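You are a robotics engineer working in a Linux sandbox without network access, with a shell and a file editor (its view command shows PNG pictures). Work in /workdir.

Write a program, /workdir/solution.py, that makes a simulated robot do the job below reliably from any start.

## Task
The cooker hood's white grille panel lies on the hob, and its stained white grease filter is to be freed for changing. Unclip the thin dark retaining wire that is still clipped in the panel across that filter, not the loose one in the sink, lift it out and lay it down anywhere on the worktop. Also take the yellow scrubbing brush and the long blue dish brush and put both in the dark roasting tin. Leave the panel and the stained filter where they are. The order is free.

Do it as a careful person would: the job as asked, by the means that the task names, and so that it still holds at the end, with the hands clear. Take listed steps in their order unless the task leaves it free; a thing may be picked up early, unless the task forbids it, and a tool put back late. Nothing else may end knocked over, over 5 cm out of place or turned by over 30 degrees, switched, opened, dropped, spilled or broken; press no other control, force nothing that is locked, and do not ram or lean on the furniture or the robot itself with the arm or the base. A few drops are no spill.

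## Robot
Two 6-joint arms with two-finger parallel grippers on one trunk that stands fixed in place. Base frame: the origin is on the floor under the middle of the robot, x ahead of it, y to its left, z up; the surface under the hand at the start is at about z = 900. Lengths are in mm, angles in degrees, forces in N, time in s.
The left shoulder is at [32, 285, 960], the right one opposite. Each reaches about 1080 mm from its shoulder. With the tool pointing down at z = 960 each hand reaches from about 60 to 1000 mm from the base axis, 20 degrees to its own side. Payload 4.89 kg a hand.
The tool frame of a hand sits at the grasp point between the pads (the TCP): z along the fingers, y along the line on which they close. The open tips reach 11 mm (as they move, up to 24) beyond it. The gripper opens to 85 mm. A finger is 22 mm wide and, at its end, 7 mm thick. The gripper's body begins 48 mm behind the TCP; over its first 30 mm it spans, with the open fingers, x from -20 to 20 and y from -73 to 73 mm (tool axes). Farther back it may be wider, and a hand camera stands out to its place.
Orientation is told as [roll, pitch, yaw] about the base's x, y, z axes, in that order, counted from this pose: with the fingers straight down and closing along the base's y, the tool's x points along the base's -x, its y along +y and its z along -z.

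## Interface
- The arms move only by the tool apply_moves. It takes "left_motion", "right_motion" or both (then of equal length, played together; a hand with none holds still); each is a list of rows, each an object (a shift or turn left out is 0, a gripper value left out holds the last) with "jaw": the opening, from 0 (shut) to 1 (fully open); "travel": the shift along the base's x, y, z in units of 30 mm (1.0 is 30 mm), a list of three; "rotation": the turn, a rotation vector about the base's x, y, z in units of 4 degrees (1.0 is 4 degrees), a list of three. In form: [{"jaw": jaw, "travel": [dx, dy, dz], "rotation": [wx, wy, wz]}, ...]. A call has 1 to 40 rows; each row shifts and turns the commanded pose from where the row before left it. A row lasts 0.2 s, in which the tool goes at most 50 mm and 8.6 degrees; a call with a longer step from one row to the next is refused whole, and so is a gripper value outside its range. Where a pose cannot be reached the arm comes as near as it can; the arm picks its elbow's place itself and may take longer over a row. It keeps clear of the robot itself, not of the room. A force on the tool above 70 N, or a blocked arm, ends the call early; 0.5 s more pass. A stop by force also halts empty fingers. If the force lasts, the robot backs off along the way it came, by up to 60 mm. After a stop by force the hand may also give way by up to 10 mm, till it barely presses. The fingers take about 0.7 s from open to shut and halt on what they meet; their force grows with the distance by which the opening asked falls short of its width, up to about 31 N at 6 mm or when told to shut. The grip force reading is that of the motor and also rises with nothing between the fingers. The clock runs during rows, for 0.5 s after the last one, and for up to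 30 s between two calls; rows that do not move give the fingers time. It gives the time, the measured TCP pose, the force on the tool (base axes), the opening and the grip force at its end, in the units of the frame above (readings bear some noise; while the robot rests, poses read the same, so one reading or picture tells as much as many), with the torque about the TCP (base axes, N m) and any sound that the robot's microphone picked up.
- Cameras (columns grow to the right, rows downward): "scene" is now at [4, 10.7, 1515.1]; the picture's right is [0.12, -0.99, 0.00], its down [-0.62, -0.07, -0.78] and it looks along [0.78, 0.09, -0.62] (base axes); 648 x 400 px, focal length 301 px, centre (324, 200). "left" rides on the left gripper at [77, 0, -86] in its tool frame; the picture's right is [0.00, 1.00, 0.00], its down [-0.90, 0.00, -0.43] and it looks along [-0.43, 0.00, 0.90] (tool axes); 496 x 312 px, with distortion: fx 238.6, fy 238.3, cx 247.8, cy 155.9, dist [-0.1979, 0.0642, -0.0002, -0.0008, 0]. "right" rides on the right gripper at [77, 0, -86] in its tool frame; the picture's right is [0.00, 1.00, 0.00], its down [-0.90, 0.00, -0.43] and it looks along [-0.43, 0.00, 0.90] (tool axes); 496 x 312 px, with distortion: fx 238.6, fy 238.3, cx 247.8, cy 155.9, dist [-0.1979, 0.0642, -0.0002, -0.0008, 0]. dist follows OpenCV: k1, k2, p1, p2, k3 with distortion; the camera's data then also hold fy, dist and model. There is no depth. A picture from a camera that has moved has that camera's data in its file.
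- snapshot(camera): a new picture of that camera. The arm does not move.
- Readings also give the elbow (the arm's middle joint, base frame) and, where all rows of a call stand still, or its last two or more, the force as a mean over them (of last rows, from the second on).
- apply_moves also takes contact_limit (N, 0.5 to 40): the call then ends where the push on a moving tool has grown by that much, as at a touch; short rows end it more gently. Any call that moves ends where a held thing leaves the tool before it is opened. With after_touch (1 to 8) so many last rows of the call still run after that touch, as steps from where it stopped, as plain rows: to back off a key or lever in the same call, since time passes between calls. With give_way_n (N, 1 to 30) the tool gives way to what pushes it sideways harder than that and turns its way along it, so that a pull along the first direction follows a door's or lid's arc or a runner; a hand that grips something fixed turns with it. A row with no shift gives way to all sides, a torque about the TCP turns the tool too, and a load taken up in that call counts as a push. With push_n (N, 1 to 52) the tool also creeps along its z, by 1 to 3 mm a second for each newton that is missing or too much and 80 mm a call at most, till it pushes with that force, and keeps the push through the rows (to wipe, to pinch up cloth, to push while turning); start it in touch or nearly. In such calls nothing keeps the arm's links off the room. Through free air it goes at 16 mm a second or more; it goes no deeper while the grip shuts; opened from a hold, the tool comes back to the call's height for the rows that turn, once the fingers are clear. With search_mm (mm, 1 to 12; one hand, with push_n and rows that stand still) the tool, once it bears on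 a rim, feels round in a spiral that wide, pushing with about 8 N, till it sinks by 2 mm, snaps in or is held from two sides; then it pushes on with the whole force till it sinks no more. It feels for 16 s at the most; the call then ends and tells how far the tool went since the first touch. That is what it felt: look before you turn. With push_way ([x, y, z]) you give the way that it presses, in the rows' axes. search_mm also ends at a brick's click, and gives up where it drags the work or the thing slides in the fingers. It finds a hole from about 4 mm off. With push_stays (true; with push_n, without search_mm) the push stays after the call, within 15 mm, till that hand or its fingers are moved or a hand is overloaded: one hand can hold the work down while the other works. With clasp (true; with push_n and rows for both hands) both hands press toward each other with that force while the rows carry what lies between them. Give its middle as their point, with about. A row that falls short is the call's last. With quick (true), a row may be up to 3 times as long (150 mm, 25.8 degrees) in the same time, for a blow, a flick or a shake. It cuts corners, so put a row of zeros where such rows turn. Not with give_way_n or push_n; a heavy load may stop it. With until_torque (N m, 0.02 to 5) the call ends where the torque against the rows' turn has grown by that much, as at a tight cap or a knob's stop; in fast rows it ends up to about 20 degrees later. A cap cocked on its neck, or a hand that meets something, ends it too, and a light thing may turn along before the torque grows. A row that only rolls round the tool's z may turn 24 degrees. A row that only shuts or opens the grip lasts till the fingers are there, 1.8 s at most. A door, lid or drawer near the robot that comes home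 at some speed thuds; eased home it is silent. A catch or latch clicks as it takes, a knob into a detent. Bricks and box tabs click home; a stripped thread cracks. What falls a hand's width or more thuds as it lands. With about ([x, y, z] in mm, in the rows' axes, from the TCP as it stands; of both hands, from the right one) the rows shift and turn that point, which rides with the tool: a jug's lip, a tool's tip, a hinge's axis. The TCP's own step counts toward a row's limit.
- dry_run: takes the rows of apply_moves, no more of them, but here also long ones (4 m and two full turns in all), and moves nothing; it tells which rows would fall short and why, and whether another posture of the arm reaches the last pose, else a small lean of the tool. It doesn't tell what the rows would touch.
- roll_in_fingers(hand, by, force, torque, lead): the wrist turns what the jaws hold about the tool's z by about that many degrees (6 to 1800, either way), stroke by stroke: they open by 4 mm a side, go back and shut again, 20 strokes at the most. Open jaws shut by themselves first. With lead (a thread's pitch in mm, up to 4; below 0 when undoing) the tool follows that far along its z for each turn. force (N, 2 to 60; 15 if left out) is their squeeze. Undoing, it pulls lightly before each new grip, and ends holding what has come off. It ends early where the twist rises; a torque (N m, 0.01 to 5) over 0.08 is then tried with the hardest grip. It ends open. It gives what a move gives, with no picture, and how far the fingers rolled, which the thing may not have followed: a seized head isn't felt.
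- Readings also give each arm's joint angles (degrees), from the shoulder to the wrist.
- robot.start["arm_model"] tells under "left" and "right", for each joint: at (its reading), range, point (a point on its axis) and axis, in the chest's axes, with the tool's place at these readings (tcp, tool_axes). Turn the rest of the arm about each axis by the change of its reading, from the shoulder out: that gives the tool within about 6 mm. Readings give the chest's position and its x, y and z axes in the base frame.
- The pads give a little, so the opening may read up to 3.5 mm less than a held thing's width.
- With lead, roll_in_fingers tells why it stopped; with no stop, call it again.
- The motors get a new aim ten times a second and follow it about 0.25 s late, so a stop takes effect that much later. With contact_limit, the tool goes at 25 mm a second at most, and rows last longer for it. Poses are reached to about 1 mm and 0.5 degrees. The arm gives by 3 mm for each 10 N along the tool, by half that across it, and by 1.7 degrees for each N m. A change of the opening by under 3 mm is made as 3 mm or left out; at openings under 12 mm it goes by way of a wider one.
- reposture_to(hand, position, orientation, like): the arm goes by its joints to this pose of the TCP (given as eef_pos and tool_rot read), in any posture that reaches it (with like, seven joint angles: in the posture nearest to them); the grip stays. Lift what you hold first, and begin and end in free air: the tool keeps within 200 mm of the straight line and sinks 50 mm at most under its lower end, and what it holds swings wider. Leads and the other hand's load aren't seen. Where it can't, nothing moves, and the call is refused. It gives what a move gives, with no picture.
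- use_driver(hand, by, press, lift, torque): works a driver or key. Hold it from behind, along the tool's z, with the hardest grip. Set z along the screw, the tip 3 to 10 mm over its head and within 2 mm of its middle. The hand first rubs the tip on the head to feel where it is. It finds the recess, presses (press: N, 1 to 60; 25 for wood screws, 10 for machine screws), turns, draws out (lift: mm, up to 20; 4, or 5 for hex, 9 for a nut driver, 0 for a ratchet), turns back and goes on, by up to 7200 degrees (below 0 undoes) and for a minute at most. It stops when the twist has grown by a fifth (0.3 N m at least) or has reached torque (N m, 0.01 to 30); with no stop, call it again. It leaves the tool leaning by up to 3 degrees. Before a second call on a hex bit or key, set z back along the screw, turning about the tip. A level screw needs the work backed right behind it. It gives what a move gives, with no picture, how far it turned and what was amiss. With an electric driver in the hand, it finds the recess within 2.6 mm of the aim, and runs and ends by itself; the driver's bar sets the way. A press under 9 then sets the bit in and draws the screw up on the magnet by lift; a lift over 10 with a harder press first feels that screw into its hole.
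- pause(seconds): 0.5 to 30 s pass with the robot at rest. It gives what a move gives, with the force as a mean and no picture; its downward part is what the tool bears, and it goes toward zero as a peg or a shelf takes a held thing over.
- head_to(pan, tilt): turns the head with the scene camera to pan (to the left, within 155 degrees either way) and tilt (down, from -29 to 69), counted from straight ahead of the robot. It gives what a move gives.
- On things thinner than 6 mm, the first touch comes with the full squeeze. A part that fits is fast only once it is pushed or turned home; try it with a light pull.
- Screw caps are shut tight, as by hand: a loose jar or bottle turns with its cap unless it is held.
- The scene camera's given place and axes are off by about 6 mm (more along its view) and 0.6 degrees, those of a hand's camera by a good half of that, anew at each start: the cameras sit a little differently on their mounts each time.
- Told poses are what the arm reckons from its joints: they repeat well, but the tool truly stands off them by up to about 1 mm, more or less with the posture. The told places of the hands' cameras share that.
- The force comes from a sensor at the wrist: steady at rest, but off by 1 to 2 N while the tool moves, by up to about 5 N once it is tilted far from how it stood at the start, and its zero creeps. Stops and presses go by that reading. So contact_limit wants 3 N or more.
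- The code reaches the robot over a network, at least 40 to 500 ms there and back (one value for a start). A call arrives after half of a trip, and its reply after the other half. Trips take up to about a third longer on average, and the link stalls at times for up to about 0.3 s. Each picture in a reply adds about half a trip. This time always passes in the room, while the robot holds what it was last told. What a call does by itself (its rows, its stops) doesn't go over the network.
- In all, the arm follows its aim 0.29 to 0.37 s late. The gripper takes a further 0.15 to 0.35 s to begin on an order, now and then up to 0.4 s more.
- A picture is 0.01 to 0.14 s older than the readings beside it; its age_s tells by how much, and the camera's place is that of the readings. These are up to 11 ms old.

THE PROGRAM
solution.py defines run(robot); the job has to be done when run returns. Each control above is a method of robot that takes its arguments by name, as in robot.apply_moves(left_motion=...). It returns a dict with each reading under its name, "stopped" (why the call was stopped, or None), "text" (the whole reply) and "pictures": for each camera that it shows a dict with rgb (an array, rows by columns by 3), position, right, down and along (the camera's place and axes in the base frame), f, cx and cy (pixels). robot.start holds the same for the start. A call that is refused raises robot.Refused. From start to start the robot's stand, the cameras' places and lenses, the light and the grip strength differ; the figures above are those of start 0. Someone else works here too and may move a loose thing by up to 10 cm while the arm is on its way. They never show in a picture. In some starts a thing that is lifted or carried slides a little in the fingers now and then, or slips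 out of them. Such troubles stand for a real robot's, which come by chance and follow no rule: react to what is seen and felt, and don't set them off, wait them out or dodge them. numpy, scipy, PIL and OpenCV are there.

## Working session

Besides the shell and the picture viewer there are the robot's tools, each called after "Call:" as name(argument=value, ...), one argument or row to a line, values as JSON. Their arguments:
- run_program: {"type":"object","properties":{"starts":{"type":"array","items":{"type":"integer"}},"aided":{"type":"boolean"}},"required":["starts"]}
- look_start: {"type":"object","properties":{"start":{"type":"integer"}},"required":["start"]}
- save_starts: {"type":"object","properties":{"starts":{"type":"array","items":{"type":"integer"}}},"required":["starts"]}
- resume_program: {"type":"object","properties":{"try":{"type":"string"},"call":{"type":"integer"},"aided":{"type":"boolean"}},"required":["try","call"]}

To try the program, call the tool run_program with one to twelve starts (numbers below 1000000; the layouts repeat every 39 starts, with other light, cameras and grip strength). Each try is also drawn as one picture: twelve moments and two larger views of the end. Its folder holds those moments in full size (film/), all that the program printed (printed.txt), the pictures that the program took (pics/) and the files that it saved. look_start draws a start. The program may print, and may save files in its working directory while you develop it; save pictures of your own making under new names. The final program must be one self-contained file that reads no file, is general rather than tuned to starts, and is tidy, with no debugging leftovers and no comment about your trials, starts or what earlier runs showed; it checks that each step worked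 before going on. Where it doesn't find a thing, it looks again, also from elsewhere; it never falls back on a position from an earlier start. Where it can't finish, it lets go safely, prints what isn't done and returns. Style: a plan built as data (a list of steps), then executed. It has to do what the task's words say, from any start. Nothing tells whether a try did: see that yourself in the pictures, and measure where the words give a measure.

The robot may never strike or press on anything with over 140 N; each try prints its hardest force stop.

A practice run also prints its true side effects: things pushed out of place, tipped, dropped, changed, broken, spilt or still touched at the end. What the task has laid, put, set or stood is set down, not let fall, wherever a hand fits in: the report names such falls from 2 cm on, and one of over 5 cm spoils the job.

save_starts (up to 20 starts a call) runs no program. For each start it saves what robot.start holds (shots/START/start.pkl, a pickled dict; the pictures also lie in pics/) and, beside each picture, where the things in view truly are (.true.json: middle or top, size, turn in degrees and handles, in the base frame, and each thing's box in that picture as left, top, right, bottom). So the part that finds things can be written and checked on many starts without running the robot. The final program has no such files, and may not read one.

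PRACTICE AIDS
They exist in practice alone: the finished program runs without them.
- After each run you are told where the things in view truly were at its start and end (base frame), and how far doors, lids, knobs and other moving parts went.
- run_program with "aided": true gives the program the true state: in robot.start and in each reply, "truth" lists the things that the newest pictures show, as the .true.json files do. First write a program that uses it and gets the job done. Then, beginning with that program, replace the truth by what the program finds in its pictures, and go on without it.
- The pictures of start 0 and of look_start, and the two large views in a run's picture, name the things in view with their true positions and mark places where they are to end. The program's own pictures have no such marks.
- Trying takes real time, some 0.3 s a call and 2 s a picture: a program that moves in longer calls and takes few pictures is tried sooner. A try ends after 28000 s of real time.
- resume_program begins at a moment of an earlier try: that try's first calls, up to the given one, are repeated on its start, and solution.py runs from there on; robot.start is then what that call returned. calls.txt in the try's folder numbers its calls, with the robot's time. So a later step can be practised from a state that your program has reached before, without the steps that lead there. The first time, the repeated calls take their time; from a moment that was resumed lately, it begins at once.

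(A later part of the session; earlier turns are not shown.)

```bash
cd /workdir && cat src/a_geo.py src/b_brush.py
```

```text
"""Frees the cooker hood's grease filter: both brushes go into the roasting tin, and the
retaining wire is unclipped and laid on the worktop.

Lengths are in mm, angles in degrees, forces in N; places are in the robot's base frame.
"""
from contextlib import suppress
from dataclasses import dataclass
from typing import Callable

import cv2
import numpy as np
from scipy.ndimage import gaussian_filter, map_coordinates, maximum_filter1d
from scipy.optimize import least_squares
from scipy.spatial.distance import cdist
from scipy.spatial.transform import Rotation

WORKTOP = 900.0                     # height of the worktop
HOB_HEIGHT = 50.0                   # what lies on the hob is about so far above the worktop
FILTER_CORE = np.array([300.0, 480.0])  # so much of the filter surely lies round its seen middle
TIN_RIM = np.array([345.0, 262.0])  # outer length and width of the tin's rim
TIN_FLOOR = np.array([290.0, 200.0])
TIN_HEIGHT = 65.0
WIRE_LENGTH = 378.0                 # the wire is a U: two legs so long ...
WIRE_SPAN = 180.0                   # ... and so far apart

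UP = np.array([0.0, 0.0, 1.0])
FINGERS_DOWN = np.diag([-1.0, 1.0, -1.0])
CAMERA_IN_TOOL = np.array([77.0, 0.0, -86.0])
FULL_OPENING = 85.0
FINGER_TIP = 24.0                   # nearly shut fingers reach so far beyond the tool's frame
RAKE_STROKE = 80.0                  # a brush that cannot be gripped where it lies is drawn so far
PINCH_OPENING = 15.0
PINCH_DEPTH = 4.2                   # the wire is pinched so far below where shut fingers touch it


class Setback(Exception):
    """A step did not work out; its task is begun again from a fresh look."""


# ---------------------------------------------------------------- geometry

def unit(vector):
    return vector / np.linalg.norm(vector, axis=-1, keepdims=True)


def turn(axis, angle):
    return Rotation.from_rotvec(np.multiply(axis, angle), degrees=True).as_matrix()


def level(heading):
    """The level direction with this heading."""
    return np.array([np.cos(np.radians(heading)), np.sin(np.radians(heading)), 0.0])


def heading_of(vector):
    return np.degrees(np.arctan2(vector[1], vector[0]))


def angle_between(a, b):
    return np.degrees(np.arccos(np.clip(a @ b, -1, 1)))


def steps(first, last, step):
    return np.arange(first, last + step / 2, step)


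@dataclass
class Pose:
    place: np.ndarray
    axes: np.ndarray

    def outward(self, points):
        """From this frame to the base frame."""
        return np.asarray(points) @ self.axes.T + self.place

    def inward(self, points):
        """From the base frame to this frame."""
        return (np.asarray(points) - self.place) @ self.axes

    def shifted(self, by):
        return Pose(self.place + by, self.axes)

    def seen_from(self, frame):
        """This pose in another frame."""
        return Pose(frame.inward(self.place), frame.axes.T @ self.axes)

    def bearing(self, held):
        """The pose of a thing whose pose in this frame is held."""
        return Pose(self.outward(held.place), self.axes @ held.axes)

    def carried(self, start, end):
        """Where this frame gets to if it rides along from pose start to pose end."""
        return end.bearing(self.seen_from(start))


# ---------------------------------------------------------------- pictures

class View:
    """One picture with the camera that took it."""

    def __init__(self, picture, opening=None):
        self.camera = Pose(np.array(picture["position"], float),
                           np.column_stack([picture[k] for k in ("right", "down", "along")]))
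        self.focal = np.array([picture["f"], picture.get("fy", picture["f"])], float)
        self.centre = np.array([picture["cx"], picture["cy"]], float)
        self.distortion = np.array(picture.get("dist", np.zeros(5)), float)
        rgb = np.asarray(picture["rgb"], np.float32)
        self.light = np.log(rgb.mean(axis=2) + 8)
        self.fine = blur(self.light, 0.6)
        self.colour = np.log(blur(rgb, 0.7) + 8)
        coolness = np.percentile(np.diff(self.colour), 80, axis=(0, 1)) - 0.03
        self.colour += np.array([coolness[0], 0, -coolness[1]], np.float32)
        rows, columns = np.indices(self.light.shape)
        self.covered = np.zeros(self.light.shape, bool)
        if opening is not None:
            aside = np.abs(columns - self.centre[0])
            self.covered = (rows > 168) & (aside > 0.85 * opening - 10) | (rows > 280)

    def pixels(self, points):
        """Pixel places of points, and which of them the picture shows."""
        local = self.camera.inward(points)
        flat = np.clip(local[..., :2] / np.maximum(local[..., 2:], 1.0), -3, 3)
        square = (flat ** 2).sum(axis=-1, keepdims=True)
        k1, k2, _, _, k3 = self.distortion
        at = flat * (1 + square * (k1 + square * (k2 + square * k3))) * self.focal + self.centre
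        inside = np.clip(at, 0, np.array(self.light.shape[::-1]) - 1)
        shown = (local[..., 2] > 1) & (inside == at).all(axis=-1)
        return inside, shown & ~self.covered[inside[..., 1].astype(int), inside[..., 0].astype(int)]

    def sample(self, image, points):
        """Values of an image at the places of points, and which of them are shown."""
        at, shown = self.pixels(points)
        return map_coordinates(image, [at[..., 1], at[..., 0]], order=1), shown

    def rays(self, pixels):
        matrix = np.array([[self.focal[0], 0, self.centre[0]], [0, self.focal[1], self.centre[1]], [0, 0, 1]])
        flat = cv2.undistortPoints(np.reshape(pixels, (-1, 1, 2)).astype(float), matrix, self.distortion)[:, 0]
        return unit(np.column_stack([flat, np.ones(len(flat))]) @ self.camera.axes.T)

    def on_level(self, pixels, height):
        rays = self.rays(pixels)
        return self.camera.place + rays * (height - self.camera.place[2]) / np.minimum(rays[:, 2:], -1e-3)


def level_grid(xs, ys, height):
    x, y = np.meshgrid(xs, ys, indexing="ij")
    return np.dstack([x, y, np.full(x.shape, height)])


def blur(image, sigma):
    return cv2.GaussianBlur(np.asarray(image, np.float32), (0, 0), sigma)


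def peak(score):
    return np.unravel_index(np.argmax(score), score.shape)


def is_yellow(view):
    """The yellowish patches of a view that are in good part deep yellow."""
    red, green, blue = np.moveaxis(view.colour, 2, 0)
    pale = (2 * green - red - blue > 0.33) & (red > green - 0.02) & (red < green + 0.5) & (red > np.log(55))
    count, parts = cv2.connectedComponents(pale.astype(np.uint8))
    deep = np.bincount(parts[pale & (green - blue > 0.65) & (red > green + 0.07)], minlength=count)
    return (deep > 0.15 * np.bincount(parts.ravel()))[parts]


def is_blue(view):
    red, green, blue = np.moveaxis(view.colour, 2, 0)
    return (blue - green > 0.17) & (green - red < 1.1 * (blue - green)) & (blue > np.log(50))


# ---------------------------------------------------------------- the filter, the tin and free worktop

def find_filter(view):
    """The middle of the stained filter: the largest bright, warm-coloured patch at hob height."""
    grid = level_grid(steps(400, 1150, 5), steps(-700, 700, 5), WORKTOP + HOB_HEIGHT)
    warmth, shown = view.sample(view.colour[..., 0] - view.colour[..., 2], grid)
    light, _ = view.sample(view.light, grid)
    stain = np.clip(warmth - np.median(warmth[shown]), 0, 0.25) * (light > np.median(light[shown]) + 0.1) * shown
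    score = cv2.blur(stain, (100, 70), borderType=cv2.BORDER_CONSTANT)
    if score.max() < 0.06:
        return None
    return grid[score > 0.9 * score.max()].mean(axis=0)


def ground_height(points, filter_middle):
    """The least height at which anything can lie at these places: on the filter, or else on the worktop."""
    inside = (FILTER_CORE / 2 - np.abs(points - filter_middle)[..., :2]).min(axis=-1)
    return WORKTOP + HOB_HEIGHT * np.clip(inside / 15, 0, 1)


def tin_outline():
    """Places along the rim's outer edge in the tin's frame, each with the heading of its normal."""
    x, y = TIN_RIM / 2
    quarter = [(x, 25, 0), (x, 75, 0), (x - 11, y - 11, 45), (x - 11, y - 11, 45),
               (120, y, 90), (72, y, 90), (24, y, 90)]
    return [(np.array([a * px, b * py]), a * b * normal)
            for px, py, normal in quarter for a in (1, -1) for b in (1, -1)]


def straight_edges(light, heading):
    """How clearly each place of a picture lies on a straight edge that faces this heading (0 to 1)."""
    across, along, _ = np.moveaxis(level_grid(steps(-12, 12, 1), steps(-12, 12, 1), 0) @ turn(UP, heading), 2, 0)
    kernel = across * np.exp(-across ** 2 / 2.5 - along ** 2 / 40)
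    return np.tanh(np.abs(cv2.filter2D(light, -1, kernel / kernel.clip(0).sum())) / 0.25)


def find_tin(view, near=None, reach=140.0):
    """The tin's pose (origin in the middle of its foot, x along its length): a rounded rectangle of
    edges at rim height round a dark, plain inside."""
    cell, pad = 3.0, 76
    low, high = ((380, -550), (950, 650)) if near is None else (near[:2] - reach, near[:2] + reach)
    grid = level_grid(*[steps(a - pad * cell, b + pad * cell, cell) for a, b in zip(low, high)], WORKTOP + TIN_HEIGHT)
    light, shown = view.sample(view.light, grid)
    brushes = cv2.dilate((is_yellow(view) | is_blue(view)).astype(np.float32), np.ones((7, 7)))
    shown &= view.sample(brushes, grid)[0] < 0.5
    shown = cv2.erode(shown.astype(np.uint8), np.ones((5, 5))) > 0
    edges = {heading: blur(straight_edges(light, heading), 0.8) * shown for heading in range(0, 180, 3)}
    busy = blur(np.max(list(edges.values()), axis=0), 8)
    dark = np.clip(np.median(light[shown]) - blur(light, 3), -0.3, 0.3) * shown
    inside = 0.45 * dark - 0.4 * busy
    filling = level_grid(steps(-100, 100, 50), steps(-80, 80, 53), 0)[..., :2].reshape(-1, 2)
    unmoved = 0 if near is None else 0.05 * (np.linalg.norm((grid - near)[pad:-pad, pad:-pad, :2], axis=2) < 12)
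    best = (-np.inf,)
    for heading in edges:
        def mean_at(layers):
            corners = [np.round(turn(UP, heading)[:2, :2] @ point / cell).astype(int) + pad for point, _ in layers]
            return sum(layer[i:i - 2 * pad, j:j - 2 * pad] for (i, j), (_, layer) in zip(corners, layers)) / len(layers)
        score = mean_at([(point, edges[(heading + normal) % 180]) for point, normal in tin_outline()]) \
            + mean_at([(point, inside) for point in filling]) + unmoved
        if score.max() > best[0]:
            i, j = peak(score)
            best = (score.max(), grid[pad + i, pad + j] * [1, 1, 0] + WORKTOP * UP, turn(UP, heading))
    note('tin score', best[0], best[1])
    return Pose(*best[1:]) if best[0] > 0.45 else None


def bare_worktop(view, tin):
    """A grid on the worktop, and for each of its points how far it lies inside the plain surface round the tin."""
    cell = 4.0
    grid = level_grid(steps(250, 1000, cell), steps(-600, 1050, cell), WORKTOP)
    light, shown = view.sample(view.light, grid)
    tint, _ = view.sample(view.colour @ np.array([-1, 2, -1], np.float32), grid)
    change = np.hypot(*np.gradient(blur(cv2.medianBlur(light, 3), 2))) + np.hypot(*np.gradient(blur(tint, 2.5)))
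    plain = (shown & (change < 0.03)).astype(np.uint8)
    plain = cv2.morphologyEx(plain, cv2.MORPH_CLOSE, np.ones((2, 2)))
    plain = cv2.morphologyEx(plain, cv2.MORPH_OPEN, cv2.getStructuringElement(cv2.MORPH_ELLIPSE, (19, 19)))
    count, parts = cv2.connectedComponents(plain)
    beyond = np.abs(tin.inward(grid)[..., :2]) - TIN_RIM / 2
    beside = (beyond[..., 0] > 50) & (beyond[..., 0] < 130) & (beyond[..., 1] < -50)
    votes = np.bincount(parts[beside], minlength=count)
    bare = (votes > 0.12 * beside.sum())[parts] & (parts > 0)
    return grid, cell * cv2.distanceTransform(np.pad(bare.astype(np.uint8), 1), cv2.DIST_L2, 5)[1:-1, 1:-1]


# ---------------------------------------------------------------- the brushes

def placed(balls, pose):
    """Balls (x, y, z, radius) brought from a frame to the base frame."""
    return np.column_stack([pose.outward(balls[:, :3]), balls[:, 3]])


def beads(knots, lanes=(-1, 1), gap=8.0):
    """Balls strung along knots (x, half width, z, radius), in lanes side by side."""
    knots = np.array(knots, float)
    way = np.r_[0, np.cumsum(np.linalg.norm(np.diff(knots[:, :3], axis=0), axis=1))]
    at = np.linspace(0, way[-1], int(way[-1] / gap) + 2)
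    string = np.column_stack([np.interp(at, way, column) for column in knots.T])
    return np.vstack([string * [1, lane, 1, 1] for lane in lanes])


def ring(x, z, radius, ball):
    return np.array([[*(radius * level(a) + [x, 0, z]), ball] for a in steps(0, 330, 30)])


@dataclass(frozen=True)
class Grip:
    """A way to hold a brush, in its own frame."""
    at: tuple           # the point that is to lie between the pads
    across: tuple       # the line on which the fingers close
    width: float        # of what they close on
    skew: float         # how far they may be turned from that line
    cost: float = 0.0


@dataclass(frozen=True, eq=False)
class Brush:
    """A brush's shape as balls. Its frame: x along it, z up from what its bristles stand on."""
    name: str
    colour: Callable
    body: np.ndarray
    bristles: np.ndarray
    grips: tuple
    lane: float         # its preferred place across the tin, away from the robot

    def balls(self, pose):
        return placed(np.vstack([self.body, self.bristles]), pose)

    def foot(self, pose):
        balls = self.balls(pose)
        return (balls[:, 2] - balls[:, 3]).min()

    def middle(self, pose):
        return pose.outward(self.body[:, :3].mean(axis=0))


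DISH_BRUSH = Brush(
    "dish brush", is_blue,
    np.vstack([ring(-99, 25, 15.5, 6),
               beads([(-95, 5, 30, 5), (-64, 3.5, 32, 5), (-34, 2.5, 30, 5.5), (6, 4, 23, 5.5), (46, 7, 15, 6),
                      (81, 6, 11, 6.5), (118, 3, 8, 7)])]),
    ring(-99, 9, 16, 9),
    (Grip((-18, 0, 27), (0, 1, 0), 18, 90), Grip((2, 0, 23), (0, 1, 0), 19, 90, 8),
     Grip((-40, 0, 30), (0, 1, 0), 17, 90, 8), Grip((30, 0, 18), (0, 1, 0), 24, 90, 25),
     Grip((-62, 0, 32), (0, 1, 0), 18, 90, 25)),
    52.0)

SCRUBBING_BRUSH = Brush(
    "scrubbing brush", is_yellow,
    np.vstack([beads([(-77, 14, 27, 6), (-72, 18, 27, 6), (-30, 21, 27, 6), (10, 24, 27, 6), (35, 25, 27, 6),
                      (55, 19, 27, 6), (74, 0, 27, 6)], (-1, 0, 1)),
               beads([(-67, 3, 35, 6), (-67, 4, 60, 6.5), (-52, 5.5, 74, 7), (32, 5.5, 74, 7), (46, 4, 60, 6.5),
                      (46, 3, 35, 6)])]),
    beads([(-68, 14, 10, 10), (35, 20, 10, 10), (66, 0, 10, 10)], gap=15),
    (Grip((-8, 0, 74), (0, 1, 0), 26, 28), Grip((-30, 0, 74), (0, 1, 0), 26, 28, 15),
     Grip((14, 0, 74), (0, 1, 0), 26, 28, 15), Grip((-8, 0, 74), (0, 0, 1), 16, 35, 10),
     Grip((-8, 12, 17), (0, 0, 1), 34, 35, 20), Grip((-8, -12, 17), (0, 0, 1), 34, 35, 20)),
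    -45.0)

BRUSHES = (DISH_BRUSH, SCRUBBING_BRUSH)


def spot_brush(brush, view, around, reach):
    """Roughly where a brush lies: the densest patch of its colour within reach of some given places."""
    grid = level_grid(steps(300, 1200, 5), steps(-750, 900, 5), WORKTOP + HOB_HEIGHT + 25)
    patch, shown = view.sample(brush.colour(view).astype(np.float32), grid)
    shown &= np.min([np.linalg.norm((grid - place)[..., :2], axis=2) for place in around], axis=0) < reach
    density = blur(patch * shown, 10)
    if density.max() < 0.04:
        return None
    close = np.linalg.norm(grid - grid[peak(density)], axis=2) < 170
    return np.average(grid[close], axis=0, weights=(patch * shown)[close])


class Outline:
    """What one picture shows of a brush that comes within reach of some given places."""

    def __init__(self, brush, view, places, reach):
        self.view = view
        patch = cv2.morphologyEx(brush.colour(view).astype(np.uint8), cv2.MORPH_CLOSE, np.ones((3, 3)))
        parts = []
        for part in cv2.findContours(patch, cv2.RETR_EXTERNAL, cv2.CHAIN_APPROX_NONE)[0]:
            miss = np.linalg.norm(np.cross(view.rays(part)[:, None], places - view.camera.place), axis=2).min(axis=1)
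            if cv2.contourArea(part) > 25 and miss.min() < reach and np.median(miss) < reach + 60:
                parts.append(part)
        border = np.vstack(parts + [np.zeros((0, 1, 2), int)])[:, 0]
        self.seen = len(border) > 50
        if not self.seen:
            return
        self.rays = view.rays(border[np.linspace(0, len(border) - 1, 90).astype(int)])
        own = cv2.drawContours(np.zeros_like(patch), parts, -1, 1, -1)
        room = cv2.morphologyEx(own | is_yellow(view) | is_blue(view) | view.covered, cv2.MORPH_CLOSE, np.ones((5, 5)))
        self.in_room = cv2.distanceTransform(room, cv2.DIST_L2, 5) - cv2.distanceTransform(1 - room, cv2.DIST_L2, 5)
        self.in_own = cv2.distanceTransform(own, cv2.DIST_L2, 5)

    def depth(self, image, points):
        """How deep (mm) points lie in a patch, and which of them are shown."""
        depth, shown = self.view.sample(image, points)
        return depth * np.linalg.norm(points - self.view.camera.place, axis=1) / self.view.focal[0], shown

    def misses(self, rays, balls):
        """By how much each ray misses the nearest ball."""
        offsets = balls[:, :3] - self.view.camera.place
        return (np.sqrt(np.abs((offsets ** 2).sum(axis=1) - (rays @ offsets.T) ** 2)) - balls[:, 3]).min(axis=1)

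    def misfit(self, brush, pose):
        """How far the outline sticks out of the body, and the body out of the outline. Bristles that face the
        camera excuse what they hide, and must not lie in the outline themselves."""
        body, bristles = placed(brush.body, pose), placed(brush.bristles, pose)
        sight = unit(body[:, :3] - self.view.camera.place)
        in_front = np.clip(0.3 + 3 * sight.mean(axis=0) @ pose.axes[:, 2], 0, 1)
        hidden = in_front * np.clip(1 - self.misses(sight, bristles) / 6, 0, 1)
        depth, shown = self.depth(self.in_room, body[:, :3])
        outside = (body[:, 3] - depth) * shown * (1 - hidden)
        depth, shown = self.depth(self.in_own, bristles[:, :3])
        return np.maximum(np.r_[self.misses(self.rays, body), outside, in_front * depth * shown], 0)


def fit_brush(brush, views, filter_middle, near, guess=None):
    """The pose in which a brush best matches its outlines in the views, or None if none matches."""
    places, reach = (guess.outward(brush.body[::4, :3]), 25) if guess else (near[None], 130)
    outlines = [Outline(brush, view, places, reach) for view in views]
    if not all(outline.seen for outline in outlines):
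        return None
    middle = brush.body[:, :3].mean(axis=0)

    def moved(pose, change):
        axes = turn(change[3:], 0.5) @ pose.axes
        return Pose(brush.middle(pose) + change[:3] - axes @ middle, axes)

    def misfits(pose):
        return [outline.misfit(brush, pose) for outline in outlines]

    def residuals(pose, change):
        pose = moved(pose, change)
        balls = brush.balls(pose)
        undersides = balls[:, 2] - balls[:, 3]
        sunk = (ground_height(balls[:, :3], filter_middle) - undersides).max() - 1
        afloat = undersides.min() - WORKTOP - TIN_HEIGHT - 5
        return np.concatenate(misfits(pose) + [np.full(20, max(sunk, afloat, 0) / 2), 0.03 * change])

    def settle(pose, scale, rounds):
        fit = least_squares(lambda x: residuals(pose, x - 100), np.full(6, 100.0),
                            loss="cauchy", f_scale=scale, diff_step=1e-3, max_nfev=rounds)
        pose = moved(pose, fit.x - 100)
        strayed = np.linalg.norm(brush.middle(pose) - near) > 170
        return np.inf if strayed else fit.cost * (1.15 - 0.15 * pose.axes[2, 2]), pose

    guesses = [guess] if guess else []
    if not guesses:
        view = outlines[0].view
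        points = view.on_level(view.pixels(view.camera.place + 100 * outlines[0].rays)[0], near[2])
        lengthwise = heading_of(np.linalg.svd(points - points.mean(axis=0))[2][0])
        for heading in (lengthwise, lengthwise + 180):
            for roll in (0, 90, -90, 180):
                axes = turn(UP, heading) @ turn([1, 0, 0], roll)
                guesses.append(Pose(points.mean(axis=0) - axes @ middle, axes))
    rough = sorted((settle(pose, 8, 12) for pose in guesses), key=lambda result: result[0])
    cost, pose = min((settle(pose, 2, 20) for _, pose in rough[:3]), key=lambda result: result[0])
    worst = max(np.minimum(misfit, 10).mean() for misfit in misfits(pose))
    note('fit', brush.name, worst, brush.middle(pose), Rotation.from_matrix(pose.axes).as_euler('xyz', degrees=True), brush.foot(pose))
    shown = min(view.pixels(pose.outward(brush.body[:, :3]))[1].mean() for view in views[:2])
    return pose if cost < np.inf and worst < 1.5 and shown > 0.6 else None
```

```bash
cd /workdir && cat src/c_wire.py src/d_arm.py
```

```text
# ---------------------------------------------------------------- the wire

def thin_line(view, points, direction):
    """How much darker than both its sides (0 to 1) a line through the points is, and which are shown."""
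    sight = points - view.camera.place
    gap = 1.2 + 1.8 * np.linalg.norm(sight, axis=-1, keepdims=True) / view.focal[0]
    aside = gap * unit(np.cross(direction, sight))
    middle, shown = view.sample(view.fine, points)
    sides = np.minimum(view.sample(view.fine, points + aside)[0], view.sample(view.fine, points - aside)[0])
    return np.clip((sides - middle) / 0.3, -0.5, 1) * shown, shown


def line_score(views, starts, ends, count=40):
    """How well straight lines between starts and ends match a thin dark line in all the views."""
    starts, ends = np.broadcast_arrays(starts, ends)
    direction = (ends - starts)[..., None, :]
    points = starts[..., None, :] + np.linspace(0, 1, count)[:, None] * direction
    found = [thin_line(view, points, direction) for view in views]
    return np.mean([dark.sum(axis=-1) / np.maximum(shown.sum(axis=-1), count / 2) for dark, shown in found], axis=0)


def line_candidates(view, near, reach, count=8):
    """The ends of the clearest 200 mm stretches of thin dark line in a view, laid at the height of near."""
    cell = 1.5
    span = steps(-reach, reach, cell)
    light, shown = view.sample(view.fine, level_grid(span, span, 0) + near)
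    flat = np.where(shown, light, np.nan).astype(np.float32)
    found = []
    for heading in range(180):
        middle = (len(span) - 1) / 2
        turned = cv2.warpAffine(flat, cv2.getRotationMatrix2D((middle, middle), -heading, 1), flat.shape,
                                borderValue=np.nan)
        dark = np.minimum(np.roll(turned, 3, axis=1), np.roll(turned, -3, axis=1)) - turned
        score = cv2.blur(np.nan_to_num(np.clip(dark / 0.3, -0.5, 1)), (1, int(200 / cell)))
        for _ in range(3):
            i, j = peak(score)
            found.append((score[i, j], near + turn(UP, heading) @ [span[i], span[j], 0], level(heading)))
            score[:, max(j - 6, 0):j + 7] = -1
    lines = []
    for _, place, direction in sorted(found, key=lambda line: -line[0]):
        if all(np.linalg.norm(np.cross(place - other, along)) > 15 or abs(direction @ along) < 0.95
               for other, along in lines):
            lines.append((place, direction))
    return [np.array([place - 100 * direction, place + 100 * direction]) for place, direction in lines[:count]]


def lift_line(views, ends):
    """Of all lines in space that the first view shows as this one, the one that the other views show too."""
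    eye = views[0].camera.place
    heights = steps(WORKTOP - 8, WORKTOP + 110, 1.5)[:, None]
    first, last = [eye + (end - eye) * (heights - eye[2]) / (end[2] - eye[2]) for end in ends]
    score = line_score(views[1:], first[:, None], last[None], 24) - np.abs(heights - heights.T) / 400
    i, j = peak(score)
    return np.array([first[i], last[j]])


def trim_line(views, ends, reach, step):
    """A line with its ends moved sideways to where it matches the views best."""
    shifts = steps(-reach, reach, step)[:, None] * unit(np.cross(UP, ends[1] - ends[0]))
    score = blur(line_score(views, (ends[0] + shifts)[:, None], (ends[1] + shifts)[None]), 0.5 / step)
    i, j = peak(score)
    return np.array([ends[0] + shifts[i], ends[1] + shifts[j]]), score[i, j]


def find_wire(views, near, reach=330.0):
    """How clearly (0 to 1) the views show the wire, and its pose: the origin in its middle, x along its legs,
    y from leg to leg."""
    best = (0.0, None)
    for ends in line_candidates(views[0], near, reach):
        ends, clear = trim_line(views, lift_line(views, ends), 2, 0.5)
        if clear <= best[0]:
            continue
        along = unit(ends[1] - ends[0])
        across = unit(np.cross(UP, along))
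        rolls = np.radians(np.r_[steps(-40, 40, 0.3), steps(140, 220, 0.3)])[:, None]
        ways = np.cos(rolls) * across + np.sin(rolls) * np.cross(along, across)
        spans = (WIRE_SPAN + steps(-4, 4, 1))[:, None, None] * ways
        span = spans[peak(line_score(views, ends[0] + spans, ends[1] + spans, 24))]
        legs = [ends, trim_line(views, ends + span, 3, 0.5)[0]]
        way = steps(-380, 380, 4)[:, None]
        found = [thin_line(view, leg.mean(axis=0) + way * unit(leg[1] - leg[0]), along)
                 for leg in legs for view in views]
        evidence = sum(dark - 0.4 * clear * shown for dark, shown in found)
        evidence = np.convolve(evidence, np.ones(int(WIRE_LENGTH / 4)), "same")
        slide = way[evidence >= evidence.max() - 0.5].mean()
        halves = [slide + np.array([[-0.45], [0.45]]) * WIRE_LENGTH] * 2
        score = min(line_score(views, *(leg.mean(axis=0) + half * unit(leg[1] - leg[0])))
                    for leg, half in zip(legs, halves))
        if score > best[0]:
            axes = np.column_stack([along, unit(span), np.cross(along, unit(span))])
            best = (score, Pose(np.mean(legs, axis=(0, 1)) + slide * along, axes))
    note('wire', best[0], best[1] and best[1].place, best[1] and Rotation.from_matrix(best[1].axes).as_euler('xyz', degrees=True))
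    return best


# ---------------------------------------------------------------- the arms

def tool_axes(twist, lean=0.0, towards=0.0):
    """Fingers down, turned about the vertical by twist, their tips then leant towards a heading."""
    return turn(level(towards - 90), lean) @ turn(UP, twist) @ FINGERS_DOWN


def lean_and_twist(axes):
    """A tool's orientation as a level rotation vector and the twist that comes before it."""
    hinge = np.cross(-UP, axes[:, 2])
    lean = hinge / max(np.linalg.norm(hinge), 1e-9) * angle_between(-UP, axes[:, 2])
    return lean, heading_of(turn(lean, -1) @ -axes[:, 0])


def between(start, end, share):
    """A pose on the way from start to end, on which the wrist never turns through its back."""
    (lean0, twist0), (lean1, twist1) = lean_and_twist(start.axes), lean_and_twist(end.axes)
    axes = turn(lean0 + share * (lean1 - lean0), 1) @ tool_axes(twist0 + share * (twist1 - twist0))
    return Pose(start.place + share * (end.place - start.place), axes)


def gripper_balls(opening):
    """The gripper and its camera as balls (x, y, z, radius) in the tool's frame."""
    half = opening / 2
    side = [(x, half + 4, z, 4) for x in (-7, 0, 7) for z in (20, 12, 4, -4)]
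    side += [(0, half + 10, -16, 11), (0, half + 17, -32, 16), (0, 0.4 * half + 36, -58, 21)]
    middle = [(0, 0, -70, 24), (0, 0, -100, 42), (45, 0, -108, 22), (80, 0, -104, 30)]
    return np.vstack([side, np.array(side) * [1, -1, 1, 1], middle])


def gap(balls, others):
    """The least distance between two sets of balls."""
    return (cdist(balls[:, :3], others[:, :3]) - balls[:, 3:] - others[:, 3]).min()


CAMERA_SHIFTS = np.stack(np.meshgrid(*[steps(-11, 11, 1)] * 3, indexing="ij"), axis=-1)


def finger_match(view, tool):
    """How well the outline of the open fingers matches a view, for each shift of the camera on its mount."""
    half = FULL_OPENING / 2
    edge = [((-11, half, z), (0, -0.8, 0)) for z in np.linspace(-16, 7, 6)]
    edge += [((x, half, 11), (0, -0.8, 0)) for x in np.linspace(-8, 8, 6)]
    edge += [((11, half + y, 11), (0, 0, 1.1)) for y in np.linspace(1.5, 5, 4)]
    points, normals = np.vstack([edge, np.array(edge) * [1, -1, 1]]).swapaxes(0, 1)
    beside, within = [view.sample(view.fine, tool.outward(points + side * normals - CAMERA_SHIFTS[..., None, :]))[0]
                      for side in (1, -1)]
    return gaussian_filter(np.clip(beside - within, -1, 1).mean(axis=-1), 0.7)


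class Arm:
    """One arm with its gripper and camera."""

    RESTS = {"left": (290.0, 470.0, 1320.0), "right": (330.0, -340.0, 1320.0)}

    def __init__(self, robot, side):
        self.robot, self.side = robot, side
        self.base = np.add(robot.start["chest position"], robot.start["arm_model"][side]["point"][0])
        self.finger_matches = 0.0
        self.camera_shift = np.zeros(3)
        self.holding = False
        self.read(robot.start)

    def read(self, reply):
        axes = Rotation.from_euler("xyz", reply[self.side + "_tool_rot"], degrees=True).as_matrix()
        self.pose = Pose(np.array(reply[self.side + "_eef_pos"], float), axes @ FINGERS_DOWN)
        self.opening = reply[self.side + "_opening"]
        self.squeeze = reply[self.side + "_finger_force"]
        self.borne = reply[self.side + "_ft_force"][2]

    def outward(self, place):
        """The heading from the arm's base to a place."""
        return heading_of(place - self.base)

    def slack(self, pose):
        """How much farther the arm could stretch at this pose; below 0 it is out of reach."""
        wrist = pose.place - 242 * pose.axes[:, 2] - self.base
        out = np.sqrt(max(wrist[0] ** 2 + wrist[1] ** 2 - 134 ** 2, 1))
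        plane = heading_of(wrist) + np.sign(self.base[1]) * np.degrees(np.arctan2(134, out))
        twist = lean_and_twist(pose.axes)[1]
        if abs(twist - plane) > 160 or abs(twist) > 135:
            return -np.inf
        link = 100 * unit(np.cross(pose.axes[:, 2], level(plane + 90)))
        return 817 - np.hypot(out - link @ level(plane), wrist[2] - link[2])

    def within_reach(self, pose):
        """The pose, leant outward as far as it takes to reach it."""
        for lean in steps(0, 30, 2):
            leant = Pose(pose.place, turn(level(self.outward(pose.place) - 90), lean) @ pose.axes)
            if self.slack(leant) > 10:
                return leant
        return pose

    def rows(self, start, end, step):
        spin = np.degrees(Rotation.from_matrix(end.axes @ start.axes.T).magnitude())
        spin = max(spin, abs(lean_and_twist(end.axes)[1] - lean_and_twist(start.axes)[1]))
        count = int(max(np.linalg.norm(end.place - start.place) / step, spin / min(7.0, step / 4))) + 1
        poses = [between(start, end, k / count) for k in range(count + 1)]
        return [{"travel": ((b.place - a.place) / 30).tolist(),
                 "rotation": (Rotation.from_matrix(b.axes @ a.axes.T).as_rotvec(degrees=True) / 4).tolist()}
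                for a, b in zip(poses, poses[1:])]

    def send(self, rows, **options):
        """Plays rows; tells whether a touch ended them."""
        for first in range(0, len(rows), 40):
            reply = self.robot.apply_moves(**{self.side + "_motion": rows[first:first + 40]}, **options)
            self.read(reply)
            trace(self, reply, options)
            if self.holding and (self.opening < 1.0 or "left the tool" in (reply["stopped"] or "")):
                raise Setback("it slipped out of the fingers")
            if reply["stopped"]:
                if "as much as was asked" in reply["stopped"]:
                    return True
                raise Setback(reply["stopped"])
        return False

    def move(self, *poses, step=40.0, opening=None, feel=None):
        """Goes through the poses, step mm a row (one figure, or one for each pose). With feel (N) it stops
        at a touch, and tells whether it did."""
        legs = zip((self.pose,) + poses, poses, np.broadcast_to(step, len(poses)))
        rows = [row for leg in legs for row in self.rows(*leg)]
        if opening is not None:
            rows[0]["jaw"] = opening / FULL_OPENING
        touched = self.send(rows, **({"contact_limit": feel} if feel else {}))
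        if not touched and np.linalg.norm(self.pose.place - poses[-1].place) > 10:
            raise Setback(f"the {self.side} arm could not get there")
        return touched

    def settle(self, pose):
        """Goes the last few millimetres to a pose, and corrects till its height is right or it bears on something."""
        for _ in range(4):
            if abs(self.pose.place[2] - pose.place[2]) > 0.35 and self.borne < 5:
                self.move(pose, step=2)

    def travel(self, pose, opening=None):
        """Goes to a pose with the empty hand, over the top of all that stands on the hob."""
        top = WORKTOP + 190
        way = []
        for share in steps(0, 1, 0.2):
            via = between(self.pose, pose, share)
            way.append(self.within_reach(via.shifted(max(top - via.place[2], 0) * UP)))
        way = [via for via in way if min(np.linalg.norm(via.place - end.place) for end in (self.pose, pose)) > 5]
        self.move(*way, pose, opening=opening)

    def is_at_rest(self):
        return np.linalg.norm(self.pose.place - self.RESTS[self.side]) < 12

    def rest(self):
        if not self.is_at_rest():
            self.travel(Pose(np.array(self.RESTS[self.side]), FINGERS_DOWN))

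    def set_opening(self, opening):
        self.send([{"jaw": min(opening / FULL_OPENING, 1.0)}])

    def grip(self):
        self.set_opening(0)
        self.holding = self.opening > 1.0

    def let_go(self):
        """Opens a little and draws back along the fingers."""
        self.holding = False
        self.set_opening(self.opening + 16)
        self.move(self.within_reach(self.pose.shifted(-70 * self.pose.axes[:, 2])), step=18)

    def make_safe(self):
        """Sets down whatever the hand may still hold, and gets it clear."""
        if self.holding and self.opening > 1.0:
            self.holding = False
            drop = self.pose.place[2] - WORKTOP - 20
            self.move(self.pose.shifted(-drop * UP), step=4, feel=5)
        self.holding = False
        if self.pose.place[2] < WORKTOP + 170:
            self.let_go()

    def viewpoint(self, target, distance, heading=0.0, tilt=12.0):
        """A pose from which the camera sees target, at least so far tilted from straight down towards a
        heading, or towards one nearer to the arm's own if that is out of reach."""
        sight = unit(np.array([-0.25, 0.0, 1.0]))
        for turned in np.linspace(heading, self.outward(target), 5):
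            for lean in steps(tilt - 12, 50, 3):
                axes = tool_axes(turned, lean, turned)
                pose = Pose(target - axes @ (distance * sight + CAMERA_IN_TOOL), axes)
                if self.slack(pose) > 25:
                    return pose
        raise Setback(f"the {self.side} hand cannot get a look at it")

    def picture(self):
        """A view from the hand and the tool's pose at it. Open fingers in it show how the camera truly sits."""
        view = View(self.robot.snapshot(camera=self.side)["pictures"][self.side], self.opening)
        if self.opening > FULL_OPENING - 1.5:
            match = finger_match(view, self.pose)
            if match.max() > 0.2:
                self.finger_matches += match
                self.camera_shift = CAMERA_SHIFTS[self.finger_matches > 0.97 * self.finger_matches.max()].mean(axis=0)
            note('fingers', match.max(), self.camera_shift)
        return view, self.pose

    def trued(self, view, tool):
        view.camera = view.camera.shifted(tool.axes @ self.camera_shift)
        return view

    def look(self):
        return self.trued(*self.picture())

    def look_from(self, poses):
        pictures = []
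        for pose in poses:
            self.travel(pose, FULL_OPENING)
            pictures.append(self.picture())
        return [self.trued(*picture) for picture in pictures]
```

```bash
cd /workdir && cat src/e_plan.py
```

```text
# ---------------------------------------------------------------- choosing grips, places and ways

def cheapest(options, penalty):
    """The choice with the least cost plus penalty, of options given as (cost, choice)."""
    best = (np.inf, None)
    for cost, choice in sorted(options, key=lambda option: option[0]):
        if cost >= best[0]:
            break
        total = cost + penalty(choice)
        if total < best[0]:
            best = (total, choice)
    return best[1]


def tightness(room, wanted):
    return np.inf if room < -3 else 4 * max(wanted - room, 0)


def tin_balls(tin):
    """The tin's walls as balls."""
    corners = np.array([[1, 1], [1, -1], [-1, -1], [-1, 1], [1, 1]])
    round_it = np.vstack([np.linspace(a, b, 30) for a, b in zip(corners, corners[1:])])
    balls = [(*(point * (TIN_FLOOR + share * (TIN_RIM - TIN_FLOOR)) / 2), share * TIN_HEIGHT - 6, 7)
             for point in round_it for share in (0.35, 0.6, 0.8)]
    balls += [(*(point * (TIN_RIM - 14) / 2), TIN_HEIGHT - 7, 7) for point in round_it]
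    return placed(np.array(balls), tin)


def sweep(tool, opening):
    """The balls of the gripper on its last 60 mm along the fingers to a pose."""
    balls = gripper_balls(opening)
    return np.vstack([placed(balls, tool.shifted(-back * tool.axes[:, 2])) for back in (0, 20, 40, 60)])


def approach_opening(grip):
    return grip.width + 20


def height_to_spare(brush, pose, filter_middle, balls):
    """How far some balls near a brush are above what it lies on."""
    foot = brush.foot(pose)
    surface = next((height for height in (WORKTOP, WORKTOP + HOB_HEIGHT) if abs(foot - height) < 12), foot)
    return (balls[:, 2] - balls[:, 3] - np.maximum(ground_height(balls[:, :3], filter_middle), surface)).min()


def tool_on(brush, pose, filter_middle, grip, axes):
    """The tool's pose for a grip: as deep as the surface under the brush allows."""
    tool = Pose(pose.outward(grip.at), axes)
    short = 3 - height_to_spare(brush, pose, filter_middle, placed(gripper_balls(approach_opening(grip)), tool))
    return tool.shifted(-max(short / -axes[2, 2], 0) * axes[:, 2])


def lies_in_tin(brush, pose, tin):
    """Whether a brush lies wholly inside the rim, and is not perched on it or on the other brush."""
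    inside = np.abs(tin.inward(pose.outward(brush.body[:, :3]))[:, :2]) < TIN_RIM / 2 - 8
    return bool(inside.all()) and brush.middle(pose)[2] < WORKTOP + TIN_HEIGHT + 5


def lies_over(balls, others):
    """Whether any of some balls is straight above any of the others."""
    stacked = cdist(balls[:, :2], others[:, :2]) < balls[:, 3:] + others[:, 3]
    return bool((stacked & (balls[:, 2:3] > others[:, 2])).any())


def choose_place(arm, brush, tool, held, tin, others):
    """The tool's pose for setting down in the tin a brush that it holds, the tool now being at tool."""
    pose = tool.bearing(held)
    flat = turn(UP, heading_of(pose.axes[:, 0]))
    roll = np.degrees(np.arctan2(*(flat.T @ pose.axes)[2:0:-1, 1]))
    resting = turn([1, 0, 0], roll if abs(roll) > 40 else 0)
    away = np.sign(tin.axes[0, 1])
    options = []
    for heading in heading_of(tin.axes[:, 0]) + np.array([0, 180]):
        for skew in (0, -12, 12):
            for tilt in (0, 7, 14):
                axes = turn(level(arm.outward(tin.place) - 90), tilt) @ turn(UP, heading + skew) @ resting
                spin = angle_between(pose.axes[:, 0], axes[:, 0])
                lying = Pose(tin.place, axes)
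                middle = axes @ (brush.body[:, :3].min(axis=0) + brush.body[:, :3].max(axis=0)) / 2
                lying = lying.shifted([-middle[0], -middle[1], WORKTOP + 4 - brush.foot(lying)])
                for along in (0, -20, 20, -45, 45):
                    for across in steps(-65, 65, 10):
                        cost = 0.3 * abs(across - brush.lane) + 0.15 * abs(along) + 0.05 * spin + abs(skew) + 2 * tilt
                        options.append((cost, lying.shifted(tin.axes @ [along, away * across, 0])))
    walls = tin_balls(tin)

    def penalty(lying):
        end = tool.carried(pose, lying)
        if arm.slack(end) < 12 or arm.slack(arm.within_reach(end.shifted(90 * UP))) < 10:
            return np.inf
        balls, hand = brush.balls(lying), sweep(end, 45)
        if (np.abs(tin.inward(balls[:, :3])[:, :2]) > TIN_RIM / 2).any():
            return np.inf
        return (tightness(gap(balls, walls), 18) + tightness(gap(hand, np.vstack([walls, others])), 8)
                + min(tightness(gap(balls, others), 12), 150))

    lying = cheapest(options, penalty)
    return lying and tool.carried(pose, lying)


def choose_grip(arm, brush, pose, filter_middle, tin, others, failed):
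    """A grip on a brush and the tool's axes for it, from which the brush can be set down in the tin.
    Grips that have failed are less welcome."""
    obstacles = np.vstack([tin_balls(tin), others])
    lengthwise = pose.axes[:, 0]
    options = []
    for grip in brush.grips:
        for lean in steps(0, 45, 3):
            for towards in arm.outward(pose.place) + (steps(-150, 180, 30) if lean else np.zeros(1)):
                fingers = tool_axes(0, lean, towards)[:, 2]
                closing = unit(np.cross(fingers, lengthwise))
                skew = min(angle_between(closing, side * pose.axes @ grip.across) for side in (1, -1))
                for side in (1, -1) if skew <= grip.skew else ():
                    axes = np.column_stack([np.cross(side * closing, fingers), side * closing, fingers])
                    twist = abs(lean_and_twist(axes)[1])
                    cost = grip.cost + 15 * failed.count(grip) + lean + 8 * skew / grip.skew + 0.03 * twist
                    options.append((cost, (grip, axes)))
    placeable = {}

    def penalty(choice):
        grip, axes = choice
        tool = tool_on(brush, pose, filter_middle, grip, axes)
        shallow = tool.inward(pose.outward(grip.at))[2]
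        if shallow > 25 or arm.slack(tool) < 12:
            return np.inf
        hand = sweep(tool, approach_opening(grip))
        cost = (tightness(gap(hand, obstacles), 8) + tightness(gap(hand, brush.balls(pose)), 4)
                + 2 * max(shallow - 10, 0) + max(12 - arm.slack(tool.shifted(-80 * axes[:, 2])), 0))
        key = (grip.across, *np.round(lean_and_twist(axes)[0] / 12), round(lean_and_twist(axes)[1] / 30))
        if cost < np.inf and key not in placeable:
            placeable[key] = choose_place(arm, brush, tool, pose.seen_from(tool), tin, others) is not None
        return cost if cost < np.inf and placeable[key] else np.inf

    return cheapest(options, penalty)


def choose_rake(arm, brush, pose, filter_middle, obstacles):
    """The tool's poses before and after it draws a brush nearer over the filter with shut fingertips, or None."""
    outward = arm.outward(pose.place)
    away = unit(np.cross(UP, pose.axes[:, 0]))
    away *= np.sign(away @ level(outward))
    if ground_height(brush.middle(pose) - (RAKE_STROKE + 30) * away, filter_middle) == WORKTOP:
        return None
    options = []
    for lean in steps(0, 48, 3):
        for twist in heading_of(away) + np.array([-90, 0, 90]):
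            axes = tool_axes((twist + 180) % 360 - 180, lean, outward)
            for behind in steps(20, 70, 5):
                tool = Pose(pose.outward(brush.grips[0].at) + behind * away - FINGER_TIP * axes[:, 2], axes)
                spare = height_to_spare(brush, pose, filter_middle, placed(gripper_balls(0), tool))
                start = tool.shifted(-spare * UP)
                options.append((lean + behind, (start, start.shifted(-(behind + RAKE_STROKE) * away))))

    def penalty(stroke):
        start, end = stroke
        if min(arm.slack(start), arm.slack(start.shifted(-60 * start.axes[:, 2]))) < 12:
            return np.inf
        hand = np.vstack([sweep(between(start, end, share), 0) for share in steps(0, 1, 0.2)])
        return tightness(gap(sweep(start, 0), brush.balls(pose)), 8) + tightness(gap(hand, obstacles), 8)

    return cheapest(options, penalty)


def carrying_way(arm, brush, held, end, others):
    """Tool poses that carry a brush to above end, no higher than is needed."""
    start = arm.pose
    count = int(np.linalg.norm(end.place - start.place) / 35) + 4
    way = []
    for share in np.linspace(0, 1, count):
        tool = Pose(between(start, end, share).place, between(start, end, np.clip(1.6 * share - 0.4, 0, 1)).axes)
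        raised = tool
        for _ in range(3):
            load = brush.balls(raised.bearing(held))
            lacking = WORKTOP + TIN_HEIGHT + 32 - (load[:, 2] - load[:, 3]).min()
            load = np.vstack([load, placed(gripper_balls(30), raised)])
            over = cdist(load[:, :2], others[:, :2]) < load[:, 3:] + others[:, 3] + 30
            below = (others[:, 2] + others[:, 3] + 26 - (load[:, 2:3] - load[:, 3:]))[over]
            height = max(raised.place[2] + below.max(initial=lacking), tool.place[2] + 25)
            raised = arm.within_reach(Pose(np.r_[tool.place[:2], height], tool.axes))
        way.append((tool, raised.place[2]))
    heights = maximum_filter1d([height for _, height in way], 3)
    return [arm.within_reach(Pose(np.r_[tool.place[:2], height], tool.axes)) for (tool, _), height in zip(way, heights)]


def wire_outline(wire):
    """Points along both legs of the wire."""
    return wire.outward(level_grid(np.linspace(-0.5, 0.5, 9) * WIRE_LENGTH, [-WIRE_SPAN / 2, WIRE_SPAN / 2], 0))


def room_at(worktop, points):
    """How far points lie inside the bare worktop."""
    grid, room = worktop
    at = (points - grid[0, 0])[..., :2] / (grid[1, 1] - grid[0, 0])[:2]
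    return map_coordinates(room, [at[..., 0], at[..., 1]], order=1)


def choose_pinch(arm, wire, obstacles):
    """The tool's pose with its fingertips round a leg of the wire, by choice the higher one."""
    options = []
    for leg in (1, -1):
        for along in steps(-130, 130, 5):
            for flip in (0, 180):
                twist = (heading_of(wire.axes[:, 0]) + flip + 180) % 360 - 180
                place = wire.outward([along, leg * WIRE_SPAN / 2, 0]) + FINGER_TIP * UP
                below = max(WIRE_SPAN / 2 * -leg * wire.axes[2, 1] - 8, 0)
                options.append((abs(along) + 0.1 * abs(twist) + 3 * below, Pose(place, tool_axes(twist))))

    def penalty(tool):
        if arm.slack(tool.shifted(15 * UP)) < 8:
            return np.inf
        room = gap(sweep(tool, PINCH_OPENING), obstacles)
        return 3 * max(8 - arm.slack(tool.shifted(190 * UP)), 0) + tightness(room, 8)

    return cheapest(options, penalty)


def choose_spot(arm, held, worktop):
    """The tool's pose when the wire, which lies at held in the tool's frame, lies flat on bare worktop."""
    grid, room = worktop
    places = grid[::3, ::3][room[::3, ::3] > WIRE_SPAN / 2 + 12]
    side = unit(held.place * [0, 1, 0])
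    options = []
    for twist in (-90, 0, 90):
        tool = Pose(FINGER_TIP * UP, tool_axes(twist))
        wire = Pose(tool.outward(held.place) * [1, 1, 0], tool.axes @ held.axes)
        margins = room_at(worktop, places[:, None, None] + wire_outline(wire) - wire.place).min(axis=(1, 2))
        inward = 10 - 10 * (tool.axes @ side)[0]
        options += [(np.linalg.norm(place - arm.base) / 10 + inward - min(margin, 60), tool.shifted(place - wire.place))
                    for place, margin in zip(places, margins) if margin > 12]

    def penalty(tool):
        over_free_leg = tool.shifted(WIRE_SPAN * tool.axes @ side + 260 * UP)
        return 0 if min(arm.slack(tool), arm.slack(over_free_leg)) > 10 else np.inf

    return cheapest(options, penalty)
```

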